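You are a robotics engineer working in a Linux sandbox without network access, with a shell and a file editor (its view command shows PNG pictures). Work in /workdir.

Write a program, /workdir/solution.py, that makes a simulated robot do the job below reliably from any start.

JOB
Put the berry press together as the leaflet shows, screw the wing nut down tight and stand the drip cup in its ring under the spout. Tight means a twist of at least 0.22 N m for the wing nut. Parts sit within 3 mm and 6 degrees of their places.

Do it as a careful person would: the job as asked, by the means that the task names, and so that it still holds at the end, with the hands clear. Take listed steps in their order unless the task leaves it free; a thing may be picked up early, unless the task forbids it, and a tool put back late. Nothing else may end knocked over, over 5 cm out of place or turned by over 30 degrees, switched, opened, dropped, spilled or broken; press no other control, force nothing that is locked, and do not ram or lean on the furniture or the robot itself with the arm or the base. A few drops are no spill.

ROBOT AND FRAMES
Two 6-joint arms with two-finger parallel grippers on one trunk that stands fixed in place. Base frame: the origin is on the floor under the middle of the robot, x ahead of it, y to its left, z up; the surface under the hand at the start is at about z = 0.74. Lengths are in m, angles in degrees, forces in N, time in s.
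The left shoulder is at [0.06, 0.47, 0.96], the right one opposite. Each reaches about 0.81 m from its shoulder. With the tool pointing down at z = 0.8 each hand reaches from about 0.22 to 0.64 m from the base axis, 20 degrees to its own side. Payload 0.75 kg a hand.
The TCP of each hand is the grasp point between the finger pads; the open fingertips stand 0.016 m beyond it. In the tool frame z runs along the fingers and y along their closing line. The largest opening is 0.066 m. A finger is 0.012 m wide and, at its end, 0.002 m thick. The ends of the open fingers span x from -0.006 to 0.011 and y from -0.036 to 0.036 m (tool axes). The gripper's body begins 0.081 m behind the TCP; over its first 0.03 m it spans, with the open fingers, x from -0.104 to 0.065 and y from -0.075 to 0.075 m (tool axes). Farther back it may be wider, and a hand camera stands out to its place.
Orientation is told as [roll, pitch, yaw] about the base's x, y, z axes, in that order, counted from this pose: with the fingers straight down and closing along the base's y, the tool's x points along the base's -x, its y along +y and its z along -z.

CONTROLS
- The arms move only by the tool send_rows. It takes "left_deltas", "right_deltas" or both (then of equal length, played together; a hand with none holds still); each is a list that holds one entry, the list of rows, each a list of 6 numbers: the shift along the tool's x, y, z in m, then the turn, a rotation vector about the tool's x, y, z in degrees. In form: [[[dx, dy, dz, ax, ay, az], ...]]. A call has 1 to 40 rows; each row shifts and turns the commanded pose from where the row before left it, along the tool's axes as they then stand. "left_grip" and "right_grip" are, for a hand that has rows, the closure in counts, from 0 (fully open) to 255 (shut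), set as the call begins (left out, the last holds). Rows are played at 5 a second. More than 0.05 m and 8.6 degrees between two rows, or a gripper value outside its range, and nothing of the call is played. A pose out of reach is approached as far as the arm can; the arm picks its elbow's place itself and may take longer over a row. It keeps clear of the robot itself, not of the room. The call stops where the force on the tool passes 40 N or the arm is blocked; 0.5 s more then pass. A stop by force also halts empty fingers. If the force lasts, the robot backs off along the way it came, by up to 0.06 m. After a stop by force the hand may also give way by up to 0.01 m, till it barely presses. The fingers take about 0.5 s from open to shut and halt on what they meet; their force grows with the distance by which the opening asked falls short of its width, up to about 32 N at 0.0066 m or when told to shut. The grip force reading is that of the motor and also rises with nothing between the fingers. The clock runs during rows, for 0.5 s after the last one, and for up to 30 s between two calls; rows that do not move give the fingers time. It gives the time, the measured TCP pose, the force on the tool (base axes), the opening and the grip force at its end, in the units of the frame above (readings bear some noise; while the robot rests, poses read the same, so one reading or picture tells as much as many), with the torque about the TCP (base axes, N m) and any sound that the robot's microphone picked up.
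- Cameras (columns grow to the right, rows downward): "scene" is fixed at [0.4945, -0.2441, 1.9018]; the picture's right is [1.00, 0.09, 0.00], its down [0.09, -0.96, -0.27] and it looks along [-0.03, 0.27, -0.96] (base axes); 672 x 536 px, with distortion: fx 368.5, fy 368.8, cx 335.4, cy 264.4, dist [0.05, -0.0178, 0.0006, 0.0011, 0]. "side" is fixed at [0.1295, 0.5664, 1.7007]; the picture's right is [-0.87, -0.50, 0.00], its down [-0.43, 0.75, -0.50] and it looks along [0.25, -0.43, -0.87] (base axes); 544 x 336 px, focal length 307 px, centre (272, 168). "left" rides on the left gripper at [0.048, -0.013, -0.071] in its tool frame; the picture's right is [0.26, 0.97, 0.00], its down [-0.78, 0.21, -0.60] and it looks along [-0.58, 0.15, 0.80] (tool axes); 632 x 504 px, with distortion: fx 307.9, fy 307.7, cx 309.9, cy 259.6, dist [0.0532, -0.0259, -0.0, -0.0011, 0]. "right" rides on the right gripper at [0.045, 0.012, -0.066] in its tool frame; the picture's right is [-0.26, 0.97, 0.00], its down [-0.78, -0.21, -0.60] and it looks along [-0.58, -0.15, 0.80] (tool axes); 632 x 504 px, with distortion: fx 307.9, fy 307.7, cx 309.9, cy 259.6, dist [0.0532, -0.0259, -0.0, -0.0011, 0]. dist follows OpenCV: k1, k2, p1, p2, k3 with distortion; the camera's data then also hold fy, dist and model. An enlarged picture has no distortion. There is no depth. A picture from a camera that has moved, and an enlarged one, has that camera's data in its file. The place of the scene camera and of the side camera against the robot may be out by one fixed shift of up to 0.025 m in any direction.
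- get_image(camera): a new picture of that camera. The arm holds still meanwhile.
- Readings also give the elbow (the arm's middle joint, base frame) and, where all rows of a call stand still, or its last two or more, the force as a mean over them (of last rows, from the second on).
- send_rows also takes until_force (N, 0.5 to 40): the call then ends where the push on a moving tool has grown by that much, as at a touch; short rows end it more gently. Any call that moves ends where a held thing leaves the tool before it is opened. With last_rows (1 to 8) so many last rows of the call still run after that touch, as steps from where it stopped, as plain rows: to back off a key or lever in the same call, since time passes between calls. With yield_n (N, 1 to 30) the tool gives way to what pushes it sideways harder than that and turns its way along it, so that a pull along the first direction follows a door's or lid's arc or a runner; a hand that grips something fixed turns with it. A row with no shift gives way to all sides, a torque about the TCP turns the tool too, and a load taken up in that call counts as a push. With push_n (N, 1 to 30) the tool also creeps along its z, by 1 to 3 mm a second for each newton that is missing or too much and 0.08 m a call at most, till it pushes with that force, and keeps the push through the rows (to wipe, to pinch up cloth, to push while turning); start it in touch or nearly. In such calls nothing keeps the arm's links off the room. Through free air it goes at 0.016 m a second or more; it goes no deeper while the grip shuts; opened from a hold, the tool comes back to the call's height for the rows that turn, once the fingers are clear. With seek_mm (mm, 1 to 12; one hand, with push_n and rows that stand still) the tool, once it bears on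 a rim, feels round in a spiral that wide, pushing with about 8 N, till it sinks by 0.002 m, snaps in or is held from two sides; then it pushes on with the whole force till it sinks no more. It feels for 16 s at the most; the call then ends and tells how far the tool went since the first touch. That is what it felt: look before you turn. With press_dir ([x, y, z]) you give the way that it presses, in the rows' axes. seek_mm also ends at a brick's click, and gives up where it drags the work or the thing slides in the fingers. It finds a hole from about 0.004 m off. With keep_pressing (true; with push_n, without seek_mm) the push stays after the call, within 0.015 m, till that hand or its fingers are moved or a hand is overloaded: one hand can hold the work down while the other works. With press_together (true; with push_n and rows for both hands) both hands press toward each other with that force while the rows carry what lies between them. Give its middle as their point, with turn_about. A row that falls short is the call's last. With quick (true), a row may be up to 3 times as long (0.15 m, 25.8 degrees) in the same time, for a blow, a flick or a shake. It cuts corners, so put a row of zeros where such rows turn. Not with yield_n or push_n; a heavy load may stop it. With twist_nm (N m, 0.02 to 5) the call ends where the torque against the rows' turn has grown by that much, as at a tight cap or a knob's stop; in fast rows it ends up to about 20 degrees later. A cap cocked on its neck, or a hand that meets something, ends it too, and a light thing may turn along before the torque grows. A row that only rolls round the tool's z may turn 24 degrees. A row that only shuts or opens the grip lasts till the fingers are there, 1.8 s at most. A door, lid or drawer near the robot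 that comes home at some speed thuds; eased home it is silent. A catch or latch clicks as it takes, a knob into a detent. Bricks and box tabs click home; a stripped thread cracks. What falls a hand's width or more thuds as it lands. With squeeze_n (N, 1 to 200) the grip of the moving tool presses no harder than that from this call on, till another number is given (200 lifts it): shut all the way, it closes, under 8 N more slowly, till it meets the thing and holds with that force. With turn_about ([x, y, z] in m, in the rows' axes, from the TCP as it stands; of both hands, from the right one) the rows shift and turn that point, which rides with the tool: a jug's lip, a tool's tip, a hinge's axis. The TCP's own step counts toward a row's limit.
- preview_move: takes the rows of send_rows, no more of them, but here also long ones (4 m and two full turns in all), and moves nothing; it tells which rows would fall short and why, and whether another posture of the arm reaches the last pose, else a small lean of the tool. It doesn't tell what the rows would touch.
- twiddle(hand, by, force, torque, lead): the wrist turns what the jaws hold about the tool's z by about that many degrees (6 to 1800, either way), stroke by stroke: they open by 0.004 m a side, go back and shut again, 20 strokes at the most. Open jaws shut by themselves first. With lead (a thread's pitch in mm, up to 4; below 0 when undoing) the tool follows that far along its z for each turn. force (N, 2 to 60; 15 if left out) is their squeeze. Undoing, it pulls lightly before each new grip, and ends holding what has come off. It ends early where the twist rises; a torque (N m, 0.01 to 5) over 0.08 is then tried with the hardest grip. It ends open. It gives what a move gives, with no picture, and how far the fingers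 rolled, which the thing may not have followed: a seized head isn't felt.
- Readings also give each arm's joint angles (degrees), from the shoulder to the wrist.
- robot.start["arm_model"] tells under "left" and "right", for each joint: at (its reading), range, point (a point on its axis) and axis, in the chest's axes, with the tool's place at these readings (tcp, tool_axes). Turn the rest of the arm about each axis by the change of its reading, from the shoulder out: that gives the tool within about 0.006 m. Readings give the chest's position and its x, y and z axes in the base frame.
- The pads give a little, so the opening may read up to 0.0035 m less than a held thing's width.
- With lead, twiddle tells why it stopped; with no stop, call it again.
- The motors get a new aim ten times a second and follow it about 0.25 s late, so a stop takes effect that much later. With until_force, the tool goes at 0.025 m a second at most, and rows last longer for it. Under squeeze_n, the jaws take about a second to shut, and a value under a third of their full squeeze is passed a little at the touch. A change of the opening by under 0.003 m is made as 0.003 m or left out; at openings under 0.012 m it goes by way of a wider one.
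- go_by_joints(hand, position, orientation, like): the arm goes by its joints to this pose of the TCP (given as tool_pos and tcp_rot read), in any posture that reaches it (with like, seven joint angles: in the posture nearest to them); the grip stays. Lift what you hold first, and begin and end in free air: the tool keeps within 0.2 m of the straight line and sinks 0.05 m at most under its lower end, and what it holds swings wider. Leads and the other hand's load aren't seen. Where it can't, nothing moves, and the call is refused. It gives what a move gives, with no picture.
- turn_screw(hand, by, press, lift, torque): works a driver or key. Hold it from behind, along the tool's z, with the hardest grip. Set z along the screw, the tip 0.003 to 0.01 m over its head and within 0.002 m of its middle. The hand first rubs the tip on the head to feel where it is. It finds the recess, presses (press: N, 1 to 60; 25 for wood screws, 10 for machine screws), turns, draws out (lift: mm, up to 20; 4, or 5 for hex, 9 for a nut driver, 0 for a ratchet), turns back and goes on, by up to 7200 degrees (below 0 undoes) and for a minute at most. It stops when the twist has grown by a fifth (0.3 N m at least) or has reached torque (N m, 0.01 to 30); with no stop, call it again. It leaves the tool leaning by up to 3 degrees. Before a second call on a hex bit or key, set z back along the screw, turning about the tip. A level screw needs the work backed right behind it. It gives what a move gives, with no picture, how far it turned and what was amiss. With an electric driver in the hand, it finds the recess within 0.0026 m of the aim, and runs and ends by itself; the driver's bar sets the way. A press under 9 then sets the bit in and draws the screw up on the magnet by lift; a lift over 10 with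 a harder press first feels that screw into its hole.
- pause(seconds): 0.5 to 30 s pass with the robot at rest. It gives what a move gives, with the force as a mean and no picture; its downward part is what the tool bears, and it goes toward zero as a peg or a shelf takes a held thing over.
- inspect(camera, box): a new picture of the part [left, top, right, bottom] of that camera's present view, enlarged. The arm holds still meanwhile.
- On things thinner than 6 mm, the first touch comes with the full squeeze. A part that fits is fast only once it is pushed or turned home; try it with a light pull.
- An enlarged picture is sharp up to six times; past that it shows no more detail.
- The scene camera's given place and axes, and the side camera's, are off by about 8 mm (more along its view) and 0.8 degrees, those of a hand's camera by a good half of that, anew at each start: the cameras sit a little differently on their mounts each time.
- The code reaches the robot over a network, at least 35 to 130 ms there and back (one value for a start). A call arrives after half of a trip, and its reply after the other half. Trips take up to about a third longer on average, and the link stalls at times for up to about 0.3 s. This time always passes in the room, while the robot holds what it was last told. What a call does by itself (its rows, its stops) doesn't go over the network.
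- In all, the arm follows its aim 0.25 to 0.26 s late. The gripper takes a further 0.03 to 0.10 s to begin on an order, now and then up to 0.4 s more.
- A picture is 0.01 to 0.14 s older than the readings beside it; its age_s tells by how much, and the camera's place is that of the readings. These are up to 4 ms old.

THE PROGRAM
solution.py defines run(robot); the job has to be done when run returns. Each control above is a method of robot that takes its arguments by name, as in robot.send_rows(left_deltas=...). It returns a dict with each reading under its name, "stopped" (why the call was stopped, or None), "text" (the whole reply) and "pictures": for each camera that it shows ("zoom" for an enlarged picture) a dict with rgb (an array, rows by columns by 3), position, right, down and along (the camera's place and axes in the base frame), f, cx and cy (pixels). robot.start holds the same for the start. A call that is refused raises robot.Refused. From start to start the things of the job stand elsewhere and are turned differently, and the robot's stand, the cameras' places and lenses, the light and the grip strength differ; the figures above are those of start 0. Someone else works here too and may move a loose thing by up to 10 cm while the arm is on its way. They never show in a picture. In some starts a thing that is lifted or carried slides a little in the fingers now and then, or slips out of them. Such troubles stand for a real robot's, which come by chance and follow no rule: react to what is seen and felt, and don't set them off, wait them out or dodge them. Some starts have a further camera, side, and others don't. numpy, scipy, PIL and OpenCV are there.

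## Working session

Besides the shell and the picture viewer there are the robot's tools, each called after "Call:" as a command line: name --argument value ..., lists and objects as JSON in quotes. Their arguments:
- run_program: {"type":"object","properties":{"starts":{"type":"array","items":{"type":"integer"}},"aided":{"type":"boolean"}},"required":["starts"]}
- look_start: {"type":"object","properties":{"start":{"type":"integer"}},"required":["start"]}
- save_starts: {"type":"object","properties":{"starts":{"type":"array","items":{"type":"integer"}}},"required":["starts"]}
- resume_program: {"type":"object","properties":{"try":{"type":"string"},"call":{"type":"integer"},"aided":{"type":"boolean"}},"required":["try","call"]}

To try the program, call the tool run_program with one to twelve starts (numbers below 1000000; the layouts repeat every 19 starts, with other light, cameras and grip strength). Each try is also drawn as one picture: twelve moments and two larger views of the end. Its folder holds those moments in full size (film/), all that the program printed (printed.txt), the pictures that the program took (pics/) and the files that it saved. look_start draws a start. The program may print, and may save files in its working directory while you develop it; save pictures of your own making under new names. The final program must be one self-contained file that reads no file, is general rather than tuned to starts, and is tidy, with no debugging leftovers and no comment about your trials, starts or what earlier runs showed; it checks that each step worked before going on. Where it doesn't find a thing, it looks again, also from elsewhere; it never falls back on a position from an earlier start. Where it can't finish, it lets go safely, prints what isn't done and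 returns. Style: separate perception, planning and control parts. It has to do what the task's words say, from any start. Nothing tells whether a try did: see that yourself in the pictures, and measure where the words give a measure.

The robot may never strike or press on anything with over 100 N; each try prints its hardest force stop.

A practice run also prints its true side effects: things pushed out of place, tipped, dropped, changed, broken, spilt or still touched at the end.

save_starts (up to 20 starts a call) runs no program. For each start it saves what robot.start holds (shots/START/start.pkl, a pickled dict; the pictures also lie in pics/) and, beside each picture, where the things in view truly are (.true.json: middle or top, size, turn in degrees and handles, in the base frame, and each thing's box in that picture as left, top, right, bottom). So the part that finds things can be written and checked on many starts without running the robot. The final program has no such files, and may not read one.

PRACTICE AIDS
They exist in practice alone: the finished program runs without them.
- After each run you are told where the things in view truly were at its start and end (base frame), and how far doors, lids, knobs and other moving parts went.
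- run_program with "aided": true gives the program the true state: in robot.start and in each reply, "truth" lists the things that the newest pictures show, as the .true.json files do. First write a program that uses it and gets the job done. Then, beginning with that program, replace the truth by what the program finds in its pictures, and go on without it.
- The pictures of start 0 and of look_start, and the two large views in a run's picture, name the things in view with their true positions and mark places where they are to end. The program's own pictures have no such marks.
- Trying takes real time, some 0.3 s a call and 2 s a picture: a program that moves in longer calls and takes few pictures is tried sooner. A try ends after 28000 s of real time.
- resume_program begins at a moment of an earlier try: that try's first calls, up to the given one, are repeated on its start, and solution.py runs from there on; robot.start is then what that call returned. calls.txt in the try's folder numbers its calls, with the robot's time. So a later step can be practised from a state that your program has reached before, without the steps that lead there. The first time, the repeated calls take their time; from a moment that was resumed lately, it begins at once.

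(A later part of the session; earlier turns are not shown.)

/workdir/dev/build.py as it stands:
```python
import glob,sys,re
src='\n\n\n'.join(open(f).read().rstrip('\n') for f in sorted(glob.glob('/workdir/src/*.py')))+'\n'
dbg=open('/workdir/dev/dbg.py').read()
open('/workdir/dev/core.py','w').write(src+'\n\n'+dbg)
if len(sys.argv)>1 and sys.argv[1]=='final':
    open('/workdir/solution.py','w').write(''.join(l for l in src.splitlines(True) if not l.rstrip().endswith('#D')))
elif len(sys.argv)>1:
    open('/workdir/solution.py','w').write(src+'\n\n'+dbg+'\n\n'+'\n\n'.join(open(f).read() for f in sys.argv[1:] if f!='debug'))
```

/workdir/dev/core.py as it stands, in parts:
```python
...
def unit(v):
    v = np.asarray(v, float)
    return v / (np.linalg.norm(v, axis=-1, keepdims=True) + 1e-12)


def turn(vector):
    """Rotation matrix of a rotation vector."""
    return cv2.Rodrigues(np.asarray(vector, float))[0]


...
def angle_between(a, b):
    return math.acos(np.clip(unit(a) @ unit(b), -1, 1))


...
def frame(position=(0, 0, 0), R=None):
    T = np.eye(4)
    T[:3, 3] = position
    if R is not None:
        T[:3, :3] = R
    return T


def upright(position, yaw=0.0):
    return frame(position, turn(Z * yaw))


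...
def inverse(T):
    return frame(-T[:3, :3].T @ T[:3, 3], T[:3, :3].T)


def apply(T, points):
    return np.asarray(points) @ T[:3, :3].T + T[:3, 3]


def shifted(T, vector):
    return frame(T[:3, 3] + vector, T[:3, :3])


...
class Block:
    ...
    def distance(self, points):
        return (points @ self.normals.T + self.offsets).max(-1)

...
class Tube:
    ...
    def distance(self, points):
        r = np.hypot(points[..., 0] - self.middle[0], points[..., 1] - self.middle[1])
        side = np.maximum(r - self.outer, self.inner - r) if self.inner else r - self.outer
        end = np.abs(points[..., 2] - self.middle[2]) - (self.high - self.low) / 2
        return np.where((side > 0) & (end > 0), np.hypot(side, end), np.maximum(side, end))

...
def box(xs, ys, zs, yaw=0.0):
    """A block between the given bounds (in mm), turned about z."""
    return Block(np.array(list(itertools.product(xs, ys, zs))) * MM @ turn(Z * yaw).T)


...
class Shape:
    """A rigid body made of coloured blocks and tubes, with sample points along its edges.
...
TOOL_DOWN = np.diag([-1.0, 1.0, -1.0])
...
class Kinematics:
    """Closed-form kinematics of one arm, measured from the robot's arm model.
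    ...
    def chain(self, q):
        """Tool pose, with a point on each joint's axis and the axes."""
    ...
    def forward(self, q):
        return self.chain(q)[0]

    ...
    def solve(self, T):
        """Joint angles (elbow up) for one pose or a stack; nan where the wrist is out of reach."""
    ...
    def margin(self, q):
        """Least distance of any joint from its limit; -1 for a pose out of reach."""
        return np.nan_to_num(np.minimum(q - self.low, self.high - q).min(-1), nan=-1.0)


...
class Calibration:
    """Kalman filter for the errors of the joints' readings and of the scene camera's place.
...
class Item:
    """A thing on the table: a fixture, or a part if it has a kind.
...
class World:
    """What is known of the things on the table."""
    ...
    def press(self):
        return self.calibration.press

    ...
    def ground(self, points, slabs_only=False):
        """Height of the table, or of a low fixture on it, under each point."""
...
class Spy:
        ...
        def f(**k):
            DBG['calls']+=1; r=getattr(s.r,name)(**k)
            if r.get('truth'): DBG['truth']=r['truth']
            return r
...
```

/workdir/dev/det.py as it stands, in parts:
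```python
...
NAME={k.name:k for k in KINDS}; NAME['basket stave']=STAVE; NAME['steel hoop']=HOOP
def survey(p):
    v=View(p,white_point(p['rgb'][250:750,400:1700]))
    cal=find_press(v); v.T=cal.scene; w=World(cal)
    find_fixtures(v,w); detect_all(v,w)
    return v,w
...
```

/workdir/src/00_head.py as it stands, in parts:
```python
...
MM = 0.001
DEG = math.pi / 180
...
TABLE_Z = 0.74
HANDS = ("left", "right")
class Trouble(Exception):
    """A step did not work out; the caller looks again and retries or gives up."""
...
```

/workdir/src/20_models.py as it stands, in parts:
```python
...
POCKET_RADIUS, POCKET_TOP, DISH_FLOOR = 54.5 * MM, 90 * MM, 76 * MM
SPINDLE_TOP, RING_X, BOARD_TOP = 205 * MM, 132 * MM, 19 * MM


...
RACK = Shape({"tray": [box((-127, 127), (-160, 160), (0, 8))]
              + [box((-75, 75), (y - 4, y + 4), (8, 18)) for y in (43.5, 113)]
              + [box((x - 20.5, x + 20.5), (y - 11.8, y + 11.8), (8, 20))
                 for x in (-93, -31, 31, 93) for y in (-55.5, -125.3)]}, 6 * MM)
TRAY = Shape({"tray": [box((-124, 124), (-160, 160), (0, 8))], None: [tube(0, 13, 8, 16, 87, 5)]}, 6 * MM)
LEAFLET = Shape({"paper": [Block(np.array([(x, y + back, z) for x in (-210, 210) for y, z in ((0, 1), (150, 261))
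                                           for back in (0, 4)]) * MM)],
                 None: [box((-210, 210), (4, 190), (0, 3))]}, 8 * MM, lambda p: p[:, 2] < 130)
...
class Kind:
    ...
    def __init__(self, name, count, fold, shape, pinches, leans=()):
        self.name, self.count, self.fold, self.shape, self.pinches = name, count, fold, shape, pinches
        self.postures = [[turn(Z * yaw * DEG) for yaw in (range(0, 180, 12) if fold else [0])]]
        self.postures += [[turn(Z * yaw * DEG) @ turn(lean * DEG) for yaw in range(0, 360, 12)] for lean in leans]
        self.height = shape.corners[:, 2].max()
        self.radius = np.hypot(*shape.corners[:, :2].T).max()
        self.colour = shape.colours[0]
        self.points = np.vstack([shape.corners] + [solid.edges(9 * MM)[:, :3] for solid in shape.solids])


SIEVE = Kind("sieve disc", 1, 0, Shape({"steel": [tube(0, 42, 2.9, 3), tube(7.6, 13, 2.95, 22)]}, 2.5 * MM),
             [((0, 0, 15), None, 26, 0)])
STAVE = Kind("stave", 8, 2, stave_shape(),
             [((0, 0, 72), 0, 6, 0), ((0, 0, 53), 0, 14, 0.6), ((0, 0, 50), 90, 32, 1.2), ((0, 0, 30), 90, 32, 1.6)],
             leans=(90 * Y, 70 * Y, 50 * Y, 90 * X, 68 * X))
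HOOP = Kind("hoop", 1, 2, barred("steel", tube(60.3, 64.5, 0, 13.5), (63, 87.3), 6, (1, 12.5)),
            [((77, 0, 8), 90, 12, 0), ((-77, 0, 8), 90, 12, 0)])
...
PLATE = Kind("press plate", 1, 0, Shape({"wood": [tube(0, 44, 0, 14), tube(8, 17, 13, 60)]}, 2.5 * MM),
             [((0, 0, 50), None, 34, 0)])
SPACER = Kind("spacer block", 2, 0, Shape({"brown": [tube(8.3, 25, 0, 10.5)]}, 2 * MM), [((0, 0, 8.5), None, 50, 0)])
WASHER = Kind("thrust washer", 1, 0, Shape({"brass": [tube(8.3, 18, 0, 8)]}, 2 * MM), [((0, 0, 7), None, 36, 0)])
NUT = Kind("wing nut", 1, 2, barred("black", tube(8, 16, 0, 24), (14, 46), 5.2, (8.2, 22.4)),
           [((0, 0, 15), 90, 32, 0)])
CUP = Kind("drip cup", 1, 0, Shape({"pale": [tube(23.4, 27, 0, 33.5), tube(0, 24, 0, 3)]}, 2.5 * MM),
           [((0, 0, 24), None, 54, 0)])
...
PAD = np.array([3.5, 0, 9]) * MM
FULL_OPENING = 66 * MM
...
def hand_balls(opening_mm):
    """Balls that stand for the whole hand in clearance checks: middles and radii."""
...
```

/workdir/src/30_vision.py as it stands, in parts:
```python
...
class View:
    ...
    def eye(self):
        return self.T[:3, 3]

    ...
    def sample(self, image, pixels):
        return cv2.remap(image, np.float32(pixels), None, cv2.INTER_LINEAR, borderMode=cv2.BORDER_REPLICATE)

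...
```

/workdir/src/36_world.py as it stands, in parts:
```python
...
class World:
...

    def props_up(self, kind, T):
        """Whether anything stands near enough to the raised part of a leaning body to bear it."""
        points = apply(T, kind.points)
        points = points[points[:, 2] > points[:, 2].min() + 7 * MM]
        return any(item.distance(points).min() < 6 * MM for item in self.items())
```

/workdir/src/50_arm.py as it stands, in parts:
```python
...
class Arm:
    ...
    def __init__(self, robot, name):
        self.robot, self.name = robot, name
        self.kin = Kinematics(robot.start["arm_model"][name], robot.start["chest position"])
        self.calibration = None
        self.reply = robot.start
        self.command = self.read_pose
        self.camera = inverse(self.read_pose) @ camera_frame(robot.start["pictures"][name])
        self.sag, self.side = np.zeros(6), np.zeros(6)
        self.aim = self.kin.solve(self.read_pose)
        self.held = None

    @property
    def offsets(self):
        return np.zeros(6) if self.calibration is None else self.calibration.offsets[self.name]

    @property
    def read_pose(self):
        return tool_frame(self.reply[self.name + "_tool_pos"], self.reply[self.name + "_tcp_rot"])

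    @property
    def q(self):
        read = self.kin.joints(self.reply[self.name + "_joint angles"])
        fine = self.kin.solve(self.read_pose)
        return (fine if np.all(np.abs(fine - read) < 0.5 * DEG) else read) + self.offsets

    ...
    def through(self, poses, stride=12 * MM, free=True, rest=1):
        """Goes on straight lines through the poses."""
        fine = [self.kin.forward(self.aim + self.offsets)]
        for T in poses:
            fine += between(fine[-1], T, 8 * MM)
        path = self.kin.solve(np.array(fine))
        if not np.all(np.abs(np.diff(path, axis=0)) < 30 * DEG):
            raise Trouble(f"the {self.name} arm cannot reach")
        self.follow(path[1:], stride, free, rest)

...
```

```bash
cd /workdir && export OMP_NUM_THREADS=1 && cat > src/40_goals.py <<'EOF'
# ======================================================================================
# Planning: where the parts go
# ======================================================================================

class Goal:
    """A place for a part: its seat, and the height over the seat at which it first meets a rim.

    way lists poses from free air to the seat; aside shifts the first, for a seat under something.
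    """

    def __init__(self, name, kind, seat, entry=0.0, aside=(0, 0, 0), hover=22 * MM):
        self.name, self.kind, self.seat, self.entry = name, kind, seat, entry
        self.aside = np.asarray(aside, float)
        self.rises = [self.aside + Z * (entry + hover), Z * (entry + 7 * MM), Z * entry / 2, Z * 0]
        self.part = None


def leaflet_goals(press):
    """The steps of the leaflet, in order. The goals within one step may be met in any order."""
    def on_spindle(name, kind, height):
        return Goal(name, kind, press @ upright((0, 0, height)), SPINDLE_TOP - height)

    pockets = [Goal(f"stave {k + 1}", STAVE, press @ upright((0, 0, 0), k * math.pi / 4)
                    @ upright((POCKET_RADIUS, 0, DISH_FLOOR)), POCKET_TOP - DISH_FLOOR) for k in range(8)]
    hub = DISH_FLOOR + SIEVE.height
    stack = hub + PLATE.height + 11 * MM * np.arange(3)
    return [[on_spindle("sieve disc", SIEVE, DISH_FLOOR)],
            pockets,
            [Goal("hoop", HOOP, press @ upright((0, 0, DISH_FLOOR + SHOULDER)), STAVE.height - SHOULDER,
                  hover=SPINDLE_TOP - DISH_FLOOR - STAVE.height + 15 * MM)],
            [on_spindle("press plate", PLATE, hub)],
            [on_spindle("lower spacer block", SPACER, stack[0])],
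            [on_spindle("upper spacer block", SPACER, stack[1])],
            [on_spindle("thrust washer", WASHER, stack[2])],
            [Goal("wing nut", NUT, press @ upright((0, 0, SPINDLE_TOP)))],
            [Goal("drip cup", CUP, press @ upright((RING_X, 0, BOARD_TOP)), 5 * MM, press[:3, 0] * 22 * MM, 25 * MM)]]
EOF
cat > src/42_planner.py <<'EOF'
# ======================================================================================
# Planning: grasps, reach and clearance
# ======================================================================================

TRUNK = Item(Shape({None: [box((-300, 185), (-620, 620), (500, 845))]}), np.eye(4))
APPROACH = 40 * MM
GAPS = np.array([11, 7.5, 4.5]) * MM
NEVER = np.inf


class Grasps:
    """The ways to hold a kind of part: poses of the tool in the part's frame, widths and costs."""

    def __init__(self, kind):
        rows = []
        for point, closing, width, cost in kind.pinches:
            across = turn(Z * (closing or 0) * DEG) @ X
            for tilt in np.arange(-130, 131, 10) * DEG if kind is STAVE else np.arange(-60, 61, 10) * DEG:
                ahead = turn(across * tilt) @ -Z
                R, pad = np.c_[np.cross(across, ahead), across, ahead], np.array(point) * MM
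                pad[2] = max(pad[2], (1.6 + 7 * math.cos(tilt) + 5 * abs(math.sin(tilt))) * MM)
                if kind is STAVE and closing and abs(tilt) > 25 * DEG:
                    pad[0] = -3 * MM * np.sign(ahead[0])
                rows.append((frame(pad - R @ PAD, R), width * MM, cost))
        self.tools, self.widths, self.costs = map(np.array, zip(*rows))
        self.turns = np.array([upright((0, 0, 0), yaw * DEG) for yaw in range(0, 360, 180 if kind.fold else 15)])


grasps_of = functools.lru_cache(maxsize=None)(Grasps)


def posture_cost(kin, tools):
    """How awkward it is for an arm to take these poses; NEVER where it cannot."""
    q = kin.solve(tools)
    fold, roll, pitch = (q[..., 2] - kin.bend) / DEG, np.abs(q[..., 3]) / DEG, q[..., 4] / DEG
    able = (kin.margin(q) > 4 * DEG) & (fold > 22) & (fold < 138) & (roll < 125) & (pitch > 14)
    cost = (np.maximum(50 - fold, 0) / 28) ** 2 + (np.maximum(35 - pitch, 0) / 25) ** 2 + 0.3 * (roll / 90) ** 2
    return np.where(able, cost, NEVER)


def raised(tools, vector):
    tools = np.array(tools)
    tools[..., :3, 3] += vector
    return tools


def backed(tools, distance):
    return raised(tools, -distance * np.asarray(tools)[..., :3, 2])


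def clearance(points, radii, items, floor=TABLE_Z, enough=40 * MM):
    """The least gap between the balls and the items or the table, for each row of balls."""
    gaps = np.minimum(points[..., 2] - radii - floor, enough)
    radii = np.broadcast_to(radii, gaps.shape)
    for item in items:
        near = np.linalg.norm(points - item.middle, axis=-1) < item.shape.radius + radii + enough
        if near.any():
            gaps[near] = np.minimum(gaps[near], item.distance(points[near]) - radii[near])
    return gaps.min(-1)


def hand_at(tools, opening):
    """The hand's balls at each of the poses."""
    middles, radii = hand_balls(round(min(opening, FULL_OPENING) / MM))
    return np.array([apply(T, middles) for T in tools]), radii


def crowding(tools, opening, items):
    """Cost of the hand's nearness to things at the poses. It may come close to what is under the fingertips."""
    points, radii = hand_at(tools, opening)
    if clearance(points, radii, items, enough=8 * MM).min() < 0.4 * MM:
        return NEVER
    gap = clearance(points + 4.5 * MM * Z, radii, items, enough=8 * MM).min()
    return NEVER if gap < 1.2 * MM else (max(5 * MM - gap, 0) / (3 * MM)) ** 2


class Options:
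    """What it costs an arm to hold a part at each of some poses, with each grasp.

    Reach is reckoned at once; check(tool, width, pose index) adds the cost of crowding on demand.
    """

    def __init__(self, kin, kind, poses, rises, check):
        self.grasps, self.poses, self.check, self.details = grasps_of(kind), np.array(poses), check, {}
        self.tools = self.poses[None] @ self.grasps.tools[:, None]
        lean = np.arccos(np.clip(-self.tools[..., 2, 2], -1, 1)) / DEG
        upside = self.tools[..., 2, 0] < 0
        stages = [raised(self.tools, rise) for rise in rises] + [backed(self.tools, APPROACH)]
        self.cost = (np.max([posture_cost(kin, tools) for tools in stages], axis=0)
                     + np.where(lean < 66, (lean / 50) ** 2 * np.where(upside, 1.2, 0.7), NEVER))

    def confirm(self, g):
        """Checks the cheapest pose for a grasp; tells whether that had been done before."""
        k = self.cost[g].argmin()
        if (g, k) in self.details:
            return True
        extra, self.details[g, k] = self.check(self.tools[g, k], self.grasps.widths[g], k)
        self.cost[g, k] += extra
        return False


class Move:
    """One arm takes a part and sets it down at a goal."""

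    def __init__(self, hand, part, goal, g, take, put):
        i, k = take.cost[g].argmin(), put.cost[g].argmin()
        self.hand, self.part, self.goal, self.index = hand, part, goal, k
        self.cost = take.cost[g, i] + put.cost[g, k] + take.grasps.costs[g]
        self.grasp, self.width = take.grasps.tools[g], take.grasps.widths[g]
        self.hold = inverse(part.T) @ take.tools[g, i]
        self.seat = put.poses[k]
        (self.opening, self.lift), self.release = take.details[g, i], put.details[g, k]


class Planner:
    def __init__(self, world, kinematics):
        self.world, self.kinematics = world, kinematics

    def obstacles(self, without=()):
        return self.world.items(without) + [TRUNK]

    def widest_opening(self, tools, width, items, gaps):
        """Cost and opening of the fingers for coming to a part or leaving it."""
        choices = [(crowding(tools, width + 2 * gap, items) + 0.35 * k, min(width + 2 * gap, FULL_OPENING))
                   for k, gap in enumerate(gaps)]
        return min(choices)

    def take_options(self, hand, part, T=None):
        """The options for picking a part up where it is, or where it would be at T."""
        kin, body = self.kinematics[hand], Item(part.shape, part.T if T is None else T, part.kind)
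        others = self.obstacles([part])
        points = apply(body.T, part.kind.points)
        touching = min(clearance(points, 0.0, others), 1 * MM) - 1 * MM
        outward = unit((body.middle - self.world.press[:3, 3]) * [1, 1, 0])

        def check(tool, width, _):
            cost, opening = self.widest_opening([backed(tool, APPROACH * s) for s in (0, 0.3, 0.65, 1)], width,
                                                others + [body], GAPS)
            for extra, first in enumerate((12 * MM * Z, -25 * MM * tool[:3, 2], 30 * MM * outward + 6 * MM * Z)):
                lift = [first, first + 25 * MM * Z, first + 55 * MM * Z]
                tools = [shifted(tool, step) for step in lift]
                if (cost < NEVER and posture_cost(kin, np.array(tools)).max() < NEVER
                        and clearance(points + np.array([first / 2] + lift)[:, None], 0.0, others).min() > touching
                        and crowding(tools, width, others) < NEVER):
                    return cost + 0.5 * extra, (opening, lift)
            return NEVER, None

        return Options(kin, part.kind, body.T @ grasps_of(part.kind).turns, [0 * Z, 60 * MM * Z], check)

    def put_options(self, hand, part, goals):
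        """The options for setting a part down at any of the goals, which differ only in their seats."""
        turns, others = grasps_of(part.kind).turns, self.obstacles([part])
        seats, rises = [goal.seat @ T for goal in goals for T in turns], goals[0].rises

        def check(tool, width, k):
            going = crowding([shifted(tool, rise) for rise in rises], width, others)
            if going == NEVER:
                return NEVER, None
            cost, opening = self.widest_opening([backed(tool, APPROACH * s) for s in (0, 0.3, 0.65, 1)], width,
                                                others + [Item(part.shape, seats[k])], GAPS[1:])
            return max(going, cost), opening

        return Options(self.kinematics[hand], part.kind, seats, rises, check)

    @staticmethod
    def cheapest(pairs):
        """Of entries (hand, part, goal, take options, put options), the cheapest move, or None."""
        while pairs:
            totals = np.array([take.cost.min(1) + put.cost.min(1) + take.grasps.costs for *_, take, put in pairs])
            k, g = np.unravel_index(totals.argmin(), totals.shape)
            if totals[k, g] == NEVER:
                break
            hand, part, goal, take, put = pairs[k]
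            if put.confirm(g) and take.confirm(g):
                return Move(hand, part, goal, g, take, put)
        return None

    def plan(self, parts, goal, hands=HANDS):
        """The cheapest move that brings one of the parts to the goal, or nearer to it by way of a free spot."""
        puts = {hand: self.put_options(hand, parts[0], [goal]) for hand in HANDS}
        takes = {(hand, part): self.take_options(hand, part) for hand in hands for part in parts}
        direct = self.cheapest([(hand, part, goal, take, puts[hand]) for (hand, part), take in takes.items()])
        if direct is not None and direct.cost < 4.5:
            return direct
        relay = self.relay(takes, puts)
        return min((move for move in (direct, relay) if move is not None), key=lambda move: move.cost, default=None)

    def relay(self, takes, puts):
        """The cheapest move to a free spot, counting the move onward from there."""
        (_, sample), *_ = takes
        kind, onward = sample.kind, NEVER
        yaws = np.arange(0, 180, 22.5) * DEG if kind.fold else [0.0]
        spots = [Goal("a free spot", kind, upright(place, yaw), hover=45 * MM)
                 for place in self.free_places(kind, [sample] if len(takes) <= 2 else []) for yaw in yaws]
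        if not spots:
            return None
        for hand, put in puts.items():
            for g in range(len(put.cost)):
                while put.cost[g].min() < NEVER and not put.confirm(g):
                    pass
            again = self.put_options(hand, sample, spots).cost + (put.cost.min(1) + put.grasps.costs)[:, None]
            onward = np.minimum(onward, again.min(0).reshape(len(spots), -1).min(1))
        firsts = {hand: self.put_options(hand, sample, spots) for hand, _ in takes}
        count = len(grasps_of(kind).turns)
        for first in firsts.values():
            first.cost += np.repeat(onward, count) + 1.5
        for _ in range(12):
            move = self.cheapest([(hand, part, None, take, firsts[hand]) for (hand, part), take in takes.items()])
            if move is None:
                break
            move.goal = spots[move.index // count]
            if self.cheapest([(hand, move.part, None, self.take_options(hand, move.part, move.goal.seat), put)
                              for hand, put in puts.items()]):
                return move
            for first in firsts.values():
                first.cost.reshape(len(first.cost), len(spots), count)[:, move.index // count] = NEVER
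        return None

    def free_places(self, kind, without):
        """Level places for a part with room round it, within the ground that the things on the table span."""
        corners = np.vstack([apply(item.T, item.shape.solids[0].corners)[:, :2]
                             for item in self.world.items(self.world.parts) if item.shape is not LEAFLET])
        sides = ConvexHull(corners).equations
        grid = np.array([(x, y, TABLE_Z) for x in np.arange(0.24, 0.66, 0.02) for y in np.arange(-0.45, 0.451, 0.025)])
        grid = grid[(grid[:, :2] @ sides[:, :2].T + sides[:, 2]).max(1) < -5 * MM]
        grid[:, 2] = self.world.ground(grid, slabs_only=True)
        ring = np.array([[math.cos(a), math.sin(a), 0] for a in np.arange(12) * math.pi / 6])
        reach = kind.radius + 8 * MM
        level = np.ptp(self.world.ground(grid[:, None] + np.vstack([reach * ring, 0.5 * reach * ring])), axis=1) == 0
        column = np.array([kind.radius * ring + Z * z for z in np.arange(24, 110, 12) * MM]).reshape(-1, 3)
        roomy = clearance(grid[:, None] + column, 0.0, self.obstacles(without)) > 22 * MM
        low = [item for item in self.world.parts if item not in without]
        return grid[level & roomy & (clearance(grid[:, None] + kind.radius * ring + 4 * MM * Z, 0.0, low, 0) > 22 * MM)]

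    def route(self, arm, target):
        """Joint vectors that take an arm to the target's, high over the table and clear of everything."""
        start, items = arm.aimed_q, self.obstacles([arm.held])
        middles, radii = hand_balls(round(arm.opening / MM))
        if arm.held is not None:
            carried = apply(inverse(arm.grasp), arm.held.kind.points[::2])
            middles, radii = np.vstack([middles, carried]), np.r_[radii, np.full(len(carried), 2 * MM)]
        radii = np.r_[radii, np.full(3, 45 * MM)]

        def slack(path):
            count = np.ceil(np.abs(np.diff(path, axis=0)).max(1) / (3 * DEG)).astype(int) + 1
            chains = [arm.kin.chain(q) for a, b, n in zip(path, path[1:], count) for q in np.linspace(a, b, n)]
            points = np.array([np.vstack([apply(T, middles), np.linspace(joints[2], joints[3], 4)[1:]])
                               for T, joints, _ in chains])
            gaps = clearance(points, radii, items, TABLE_Z + 75 * MM, 30 * MM)
            way = np.r_[0, np.cumsum(np.linalg.norm(np.diff(points[:, 0], axis=0), axis=1))]
            needed = np.minimum(gaps[0] + 0.2 * way, gaps[-1] + 0.2 * (way[-1] - way)) - 2 * MM
            return (gaps - np.minimum(needed, 25 * MM)).min()

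        lifts = np.array([(0, up, fold, 0, 0, 0) for up, fold in ((0, 0), (-9, 0), (-20, 10), (-22, 0), (-42, 22))]) * DEG
        paths = [np.array([start, start + a, target + b, target]) for a in lifts for b in lifts]
        paths = sorted((path for path in paths if arm.kin.margin(path[1:3]).min() > 0 and path[1:3, 2].max() < 152 * DEG),
                       key=lambda path: np.abs(np.diff(path[:, :3], axis=0)).max(1).sum())
        rated = []
        for path in paths:
            rated.append((slack(path), path))
            if rated[-1][0] >= 0:
                break
        worst, path = max(rated, key=lambda pair: pair[0], default=(-NEVER, None))
        if worst < -12 * MM:
            raise Trouble(f"there is no clear way for the {arm.name} arm")
        return path[1:]

    def vantages(self, arm, point, distance, margin):
        """Poses of the tool, with their costs, from which its camera looks at a point."""
        cameras = []
        for slope, azimuth, roll in itertools.product((12, 28, 44), range(0, 360, 30), range(0, 360, 30)):
            R = turn(Z * azimuth * DEG) @ turn(Y * slope * DEG) @ turn(Z * roll * DEG) @ TOOL_DOWN
            cameras.append(frame(point - distance * R[:, 2], R @ turn(-X * 14 * DEG)))
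        tools = np.array(cameras) @ inverse(arm.camera)
        costs = posture_cost(arm.kin, tools)
        for k in np.flatnonzero(costs < NEVER):
            if clearance(*hand_at(tools[k:k + 1], arm.opening), self.obstacles(), TABLE_Z + 50 * MM, margin)[0] < margin:
                costs[k] = NEVER
        return tools[costs < NEVER], costs[costs < NEVER]
EOF
python3 - <<'EOF'
p='src/20_models.py'; s=open(p).read()
s=s.replace("SPINDLE_TOP, RING_X, BOARD_TOP = 205 * MM, 132 * MM, 19 * MM","SPINDLE_TOP, RING_X, BOARD_TOP = 205 * MM, 132 * MM, 19 * MM\nSHOULDER = 62 * MM  # the height on a stave at which the hoop rests")
s=s.replace("[((0, 0, 72), 0, 6, 0), ((0, 0, 53), 0, 14, 0.6), ((0, 0, 50), 90, 32, 1.2), ((0, 0, 30), 90, 32, 1.6)]","[((0, 0, 53), 0, 14, 0), ((0, 0, 36), 0, 14, 0.3), ((0, 0, 72), 0, 6, 0.6),\n              ((0, 0, 50), 90, 32, 1.0), ((0, 0, 32), 90, 32, 1.3)]")
open(p,'w').write(s)
p='src/50_arm.py'; s=open(p).read()
s=s.replace("        self.held = None\n","        self.held, self.grasp = None, None\n")
s=s.replace('''    @property
    def opening(self):''','''    @property
    def aimed_q(self):
        return self.aim + self.offsets

    @property
    def opening(self):''').replace("self.kin.forward(self.aim + self.offsets)","self.kin.forward(self.aimed_q)")
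open(p,'w').write(s)
EOF
python3 dev/build.py && cat > dev/worlds.py <<'EOF'
import sys,time; sys.path.insert(0,'dev')
from det import *
for s in eval(sys.argv[1]):
    p,truth,wide=pickle.load(open(f'dev/mos{s}.pkl','rb')); v,w=survey(p)
    d=np.median([min((q.middle-t['centre'] for q in w.parts if q.kind is NAME[t['name']]),key=np.linalg.norm) for t in truth],0); d[2]=0
    pickle.dump(dict(press=shifted(w.press,-d),fix=[shifted(i.T,-d) for i in w.fixtures],parts=[(q.kind.name,shifted(q.T,-d)) for q in w.parts]),open(f'dev/world{s}.pkl','wb'))
EOF
(python3 dev/worlds.py "range(0,19,2)" & python3 dev/worlds.py "range(1,19,2)"; wait)
cat > dev/plan.py <<'EOF'
import sys,time; sys.path.insert(0,'dev')
from det import *
st=pickle.load(open('shots/0/start.pkl','rb')); KIN={h:Kinematics(st['arm_model'][h],st['chest position']) for h in HANDS}
def load(s):
    d=pickle.load(open(f'dev/world{s}.pkl','rb')); w=World(Calibration(np.eye(4),d['press']))
    w.fixtures=[Item(sh,T) for sh,T in zip((RACK,TRAY,LEAFLET),d['fix'])]; w.parts=[Item(NAME[n].shape,T,NAME[n]) for n,T in d['parts']]
    return w
def desc(m):
    a=m.part.T@m.hold; b=m.seat@m.grasp; f=lambda T:f"{math.copysign(angle_between(T[:3,2],-Z),T[2,0])/DEG:.0f}"
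    return f"{m.goal.name[:8]}:{m.hand[0]} c{m.cost:.1f} w{m.width*1000:.0f}z{apply(m.grasp,PAD)[2]*1000:.0f} t{f(a)}/{f(b)}"
if __name__=='__main__':
  for s in eval(sys.argv[1]):
    w=load(s); P=Planner(w,KIN); out=[]; t=time.time()
    for step in leaflet_goals(w.press):
        step.sort(key=lambda g:-np.linalg.norm(g.seat[:2,3]-KIN['left'].shoulder[:2]))
        for goal in step:
            for k in range(3):
                parts=[q for q in w.parts if q.kind is goal.kind and not q.placed]
                m=P.plan(parts,goal) if parts else None
                if m is None: out.append(f'**{goal.name} NONE {[np.round(q.middle,2).tolist() for q in parts]}'); break
                out.append(desc(m)); m.part.T=m.seat
                if m.goal is goal: m.part.placed=True; break
    print(s,f'{time.time()-t:.0f}s',' | '.join(out),flush=True)
EOF
python3 dev/plan.py "[1,8,0]"
```

```text
1 2s sieve di:r c0.9 w26z15 t-30/-30 | stave 2:r c0.5 w14z53 t-20/-20 | stave 1:l c1.1 w14z53 t29/30 | stave 3:l c0.6 w14z53 t28/30 | stave 8:l c0.3 w14z53 t20/20 | stave 4:l c0.3 w14z53 t-11/-10 | stave 7:l c0.1 w14z53 t-12/-10 | stave 5:l c0.3 w14z53 t20/20 | stave 6:l c1.4 w6z72 t30/30 | hoop:l c0.9 w12z9 t12/10 | press pl:r c0.6 w34z50 t30/30 | lower sp:r c0.5 w50z10 t30/30 | **upper spacer block NONE [[0.72, -0.38, 0.74]] | thrust w:r c0.5 w36z10 t31/30 | wing nut:r c0.9 w32z15 t30/30 | drip cup:r c0.2 w54z24 t20/20
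8 5s sieve di:r c2.0 w26z15 t-40/-40 | stave 2:r c1.9 w14z53 t-40/-40 | **stave 3 NONE [[0.43, 0.51, 0.78], [0.47, 0.48, 0.78], [0.71, 0.11, 0.78], [0.37, 0.02, 0.78], [0.45, 0.3, 0.79], [0.51, 0.32, 0.79], [0.53, 0.19, 0.79]] | stave 1:r c1.1 w14z53 t30/30 | stave 4:l c0.7 w14z53 t30/30 | stave 8:l c1.0 w14z53 t-29/-30 | stave 5:l c0.5 w14z53 t30/30 | stave 7:l c0.6 w14z53 t30/30 | stave 6:l c3.7 w32z32 t38/40 | hoop:l c1.0 w12z10 t26/30 | press pl:r c1.8 w34z50 t40/40 | lower sp:r c1.3 w50z10 t40/40 | upper sp:r c1.3 w50z10 t40/40 | thrust w:r c1.3 w36z10 t39/40 | a free s:r c4.6 w32z15 t30/30 | wing nut:r c4.0 w32z15 t-60/-60 | drip cup:r c0.2 w54z24 t20/20
0 14s sieve di:r c0.9 w26z15 t-30/-30 | a free s:l c2.5 w14z53 t29/30 | stave 2:r c0.5 w14z53 t-20/-20 | stave 1:l c1.0 w14z53 t31/30 | stave 3:l c0.6 w14z53 t28/30 | stave 8:l c0.3 w14z53 t20/20 | stave 4:l c0.3 w14z53 t-10/-10 | stave 7:l c0.1 w14z53 t-10/-10 | stave 5:l c0.6 w14z53 t29/30 | **stave 6 NONE [[0.27, 0.13, 0.75]] | hoop:l c0.0 w12z9 t6/10 | press pl:r c0.6 w34z50 t30/30 | lower sp:r c0.4 w50z10 t15/30 | **upper spacer block NONE [[0.59, -0.09, 0.74]] | thrust w:r c0.5 w36z10 t29/30 | a free s:r c2.2 w32z15 t0/0 | wing nut:r c0.7 w32z15 t30/30 | drip cup:r c0.2 w54z24 t19/20
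```

```bash
cd /workdir && export OMP_NUM_THREADS=1 && python3 - <<'EOF'
p='src/42_planner.py'; s=open(p).read()
s=s.replace("box((-300, 185), (-620, 620), (500, 845))","box((-300, 175), (-620, 620), (500, 838))")
s=s.replace('''        points = apply(body.T, part.kind.points)
        touching''','''        level = self.world.misfit(part.kind, body.T) * Z
        body.T = shifted(body.T, -level)
        points = apply(body.T, part.kind.points)
        touching''')
s=s.replace('''        def check(tool, width, _):
''','''        def check(tool, width, _):
            tool = shifted(tool, -level)
''')
s=s.replace("return Options(kin, part.kind, body.T @ grasps_of(part.kind).turns, [0 * Z, 60 * MM * Z], check)","return Options(kin, part.kind, shifted(body.T, level) @ grasps_of(part.kind).turns, [0 * Z, 60 * MM * Z], check)")
s=s.replace("np.where(lean < 66,","np.where(lean < 73,").replace("(fold > 22)","(fold > 20)")
s=s.replace('''        turns, others = grasps_of(part.kind).turns, self.obstacles([part])
        seats, rises = [goal.seat @ T for goal in goals for T in turns], goals[0].rises''','''        others = self.obstacles([part]) + list(extra)
        seats, rises = [goal.seat @ T for goal in goals for T in goal.turns], goals[0].rises''')
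s=s.replace("def put_options(self, hand, part, goals):","def put_options(self, hand, part, goals, extra=()):")
s=s.replace("        self.turns = np.array([upright((0, 0, 0), yaw * DEG) for yaw in range(0, 360, 180 if kind.fold else 15)])\n","")
s=s.replace("grasps_of(part.kind).turns","part.kind.turns").replace("len(grasps_of(kind).turns)","len(kind.turns)")
s=s.replace('''        for hand, put in puts.items():
            for g in range(len(put.cost)):
                while put.cost[g].min() < NEVER and not put.confirm(g):
                    pass
            again = self.put_options(hand, sample, spots).cost + (put.cost.min(1) + put.grasps.costs)[:, None]''','''        for hand, put in puts.items():
            again = self.put_options(hand, sample, spots).cost + put.checked_costs()[:, None]''')
s=s.replace('''        self.cost[g, k] += extra
        return False
''','''        self.cost[g, k] += extra
        return False

    def checked_costs(self):
        """The least cost for each grasp, with its own cost."""
        for g in range(len(self.cost)):
            while self.cost[g].min() < NEVER and not self.confirm(g):
                pass
        return self.cost.min(1) + self.grasps.costs
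''')
s=s.replace('''    def plan(self, parts''','''    def hardest_first(self, goals):
        """Sorts the goals of one step so that those come first which their neighbours would hinder most."""
        def hardship(goal):
            sample = Item(goal.kind.shape, goal.seat, goal.kind)
            neighbours = [Item(other.kind.shape, other.seat) for other in goals if other is not goal]
            alone, among = (min(self.put_options(hand, sample, [goal], extra).checked_costs().min() for hand in HANDS)
                            for extra in ((), neighbours))
            return min(among, 6) + alone

        return sorted(goals, key=hardship, reverse=True) if len(goals) > 1 else goals

    def plan(self, parts''')
open(p,'w').write(s)
p='src/40_goals.py'; s=open(p).read()
s=s.replace("        self.part = None\n","        self.turns, self.part = kind.turns, None\n")
s=s.replace('''    hub = DISH_FLOOR''','''    nut = Goal("wing nut", NUT, press @ upright((0, 0, SPINDLE_TOP)))
    nut.turns = WASHER.turns
    hub = DISH_FLOOR''').replace('''[Goal("wing nut", NUT, press @ upright((0, 0, SPINDLE_TOP)))],''',"[nut],")
open(p,'w').write(s)
p='src/20_models.py'; s=open(p).read()
s=s.replace("        self.postures = [[","        self.turns = np.array([upright((0, 0, 0), yaw * DEG) for yaw in range(0, 360, 180 if fold else 15)])\n        self.postures = [[",1)
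open(p,'w').write(s)
p='src/36_world.py'; s=open(p).read()
s=s.replace('''    def props_up''','''    def misfit(self, kind, T):
        """How far a part that rests on the table or a slab seems to float over it, by errors of measuring."""
        points = apply(T, kind.points)
        lowest = points[points[:, 2] < points[:, 2].min() + 3 * MM]
        gap = lowest[:, 2].min() - np.percentile(self.ground(lowest, slabs_only=True), 65)
        return gap if abs(gap) < 5 * MM else 0.0

    def props_up''')
open(p,'w').write(s)
p='dev/plan.py'; s=open(p).read()
s=s.replace("""        step.sort(key=lambda g:-np.linalg.norm(g.seat[:2,3]-KIN['left'].shoulder[:2]))
        for goal in step:""","        for goal in P.hardest_first(step):")
s=s.replace("{m.goal.name[:8]}:{m.hand[0]} c{m.cost:.1f}","{m.goal.name.replace('stave ','S').replace('a free spot','RELAY')[:5]}:{m.hand[0]} {m.cost:.1f}")
open(p,'w').write(s)
EOF
python3 dev/build.py; (python3 dev/plan.py "range(0,19,2)" > /tmp/a.txt 2>&1 & python3 dev/plan.py "range(1,19,2)" > /tmp/b.txt 2>&1; wait); cat /tmp/a.txt /tmp/b.txt | python3 -c "
import sys,re
for l in sys.stdin:
    h,*r=l.strip().split(' | '); keep=[x for x in r if 'NONE' in x or 'RELAY' in x or float(x.split()[1])>1.6]
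    print(h,'|',' | '.join(keep))"
```

```text
Traceback (most recent call last):
  File "<string>", line 4, in <module>
    h,*r=l.strip().split(' | '); keep=[x for x in r if 'NONE' in x or 'RELAY' in x or float(x.split()[1])>1.6]
                                                                                      ~~~~~^^^^^^^^^^^^^^
ValueError: could not convert string to float: ':r'
```

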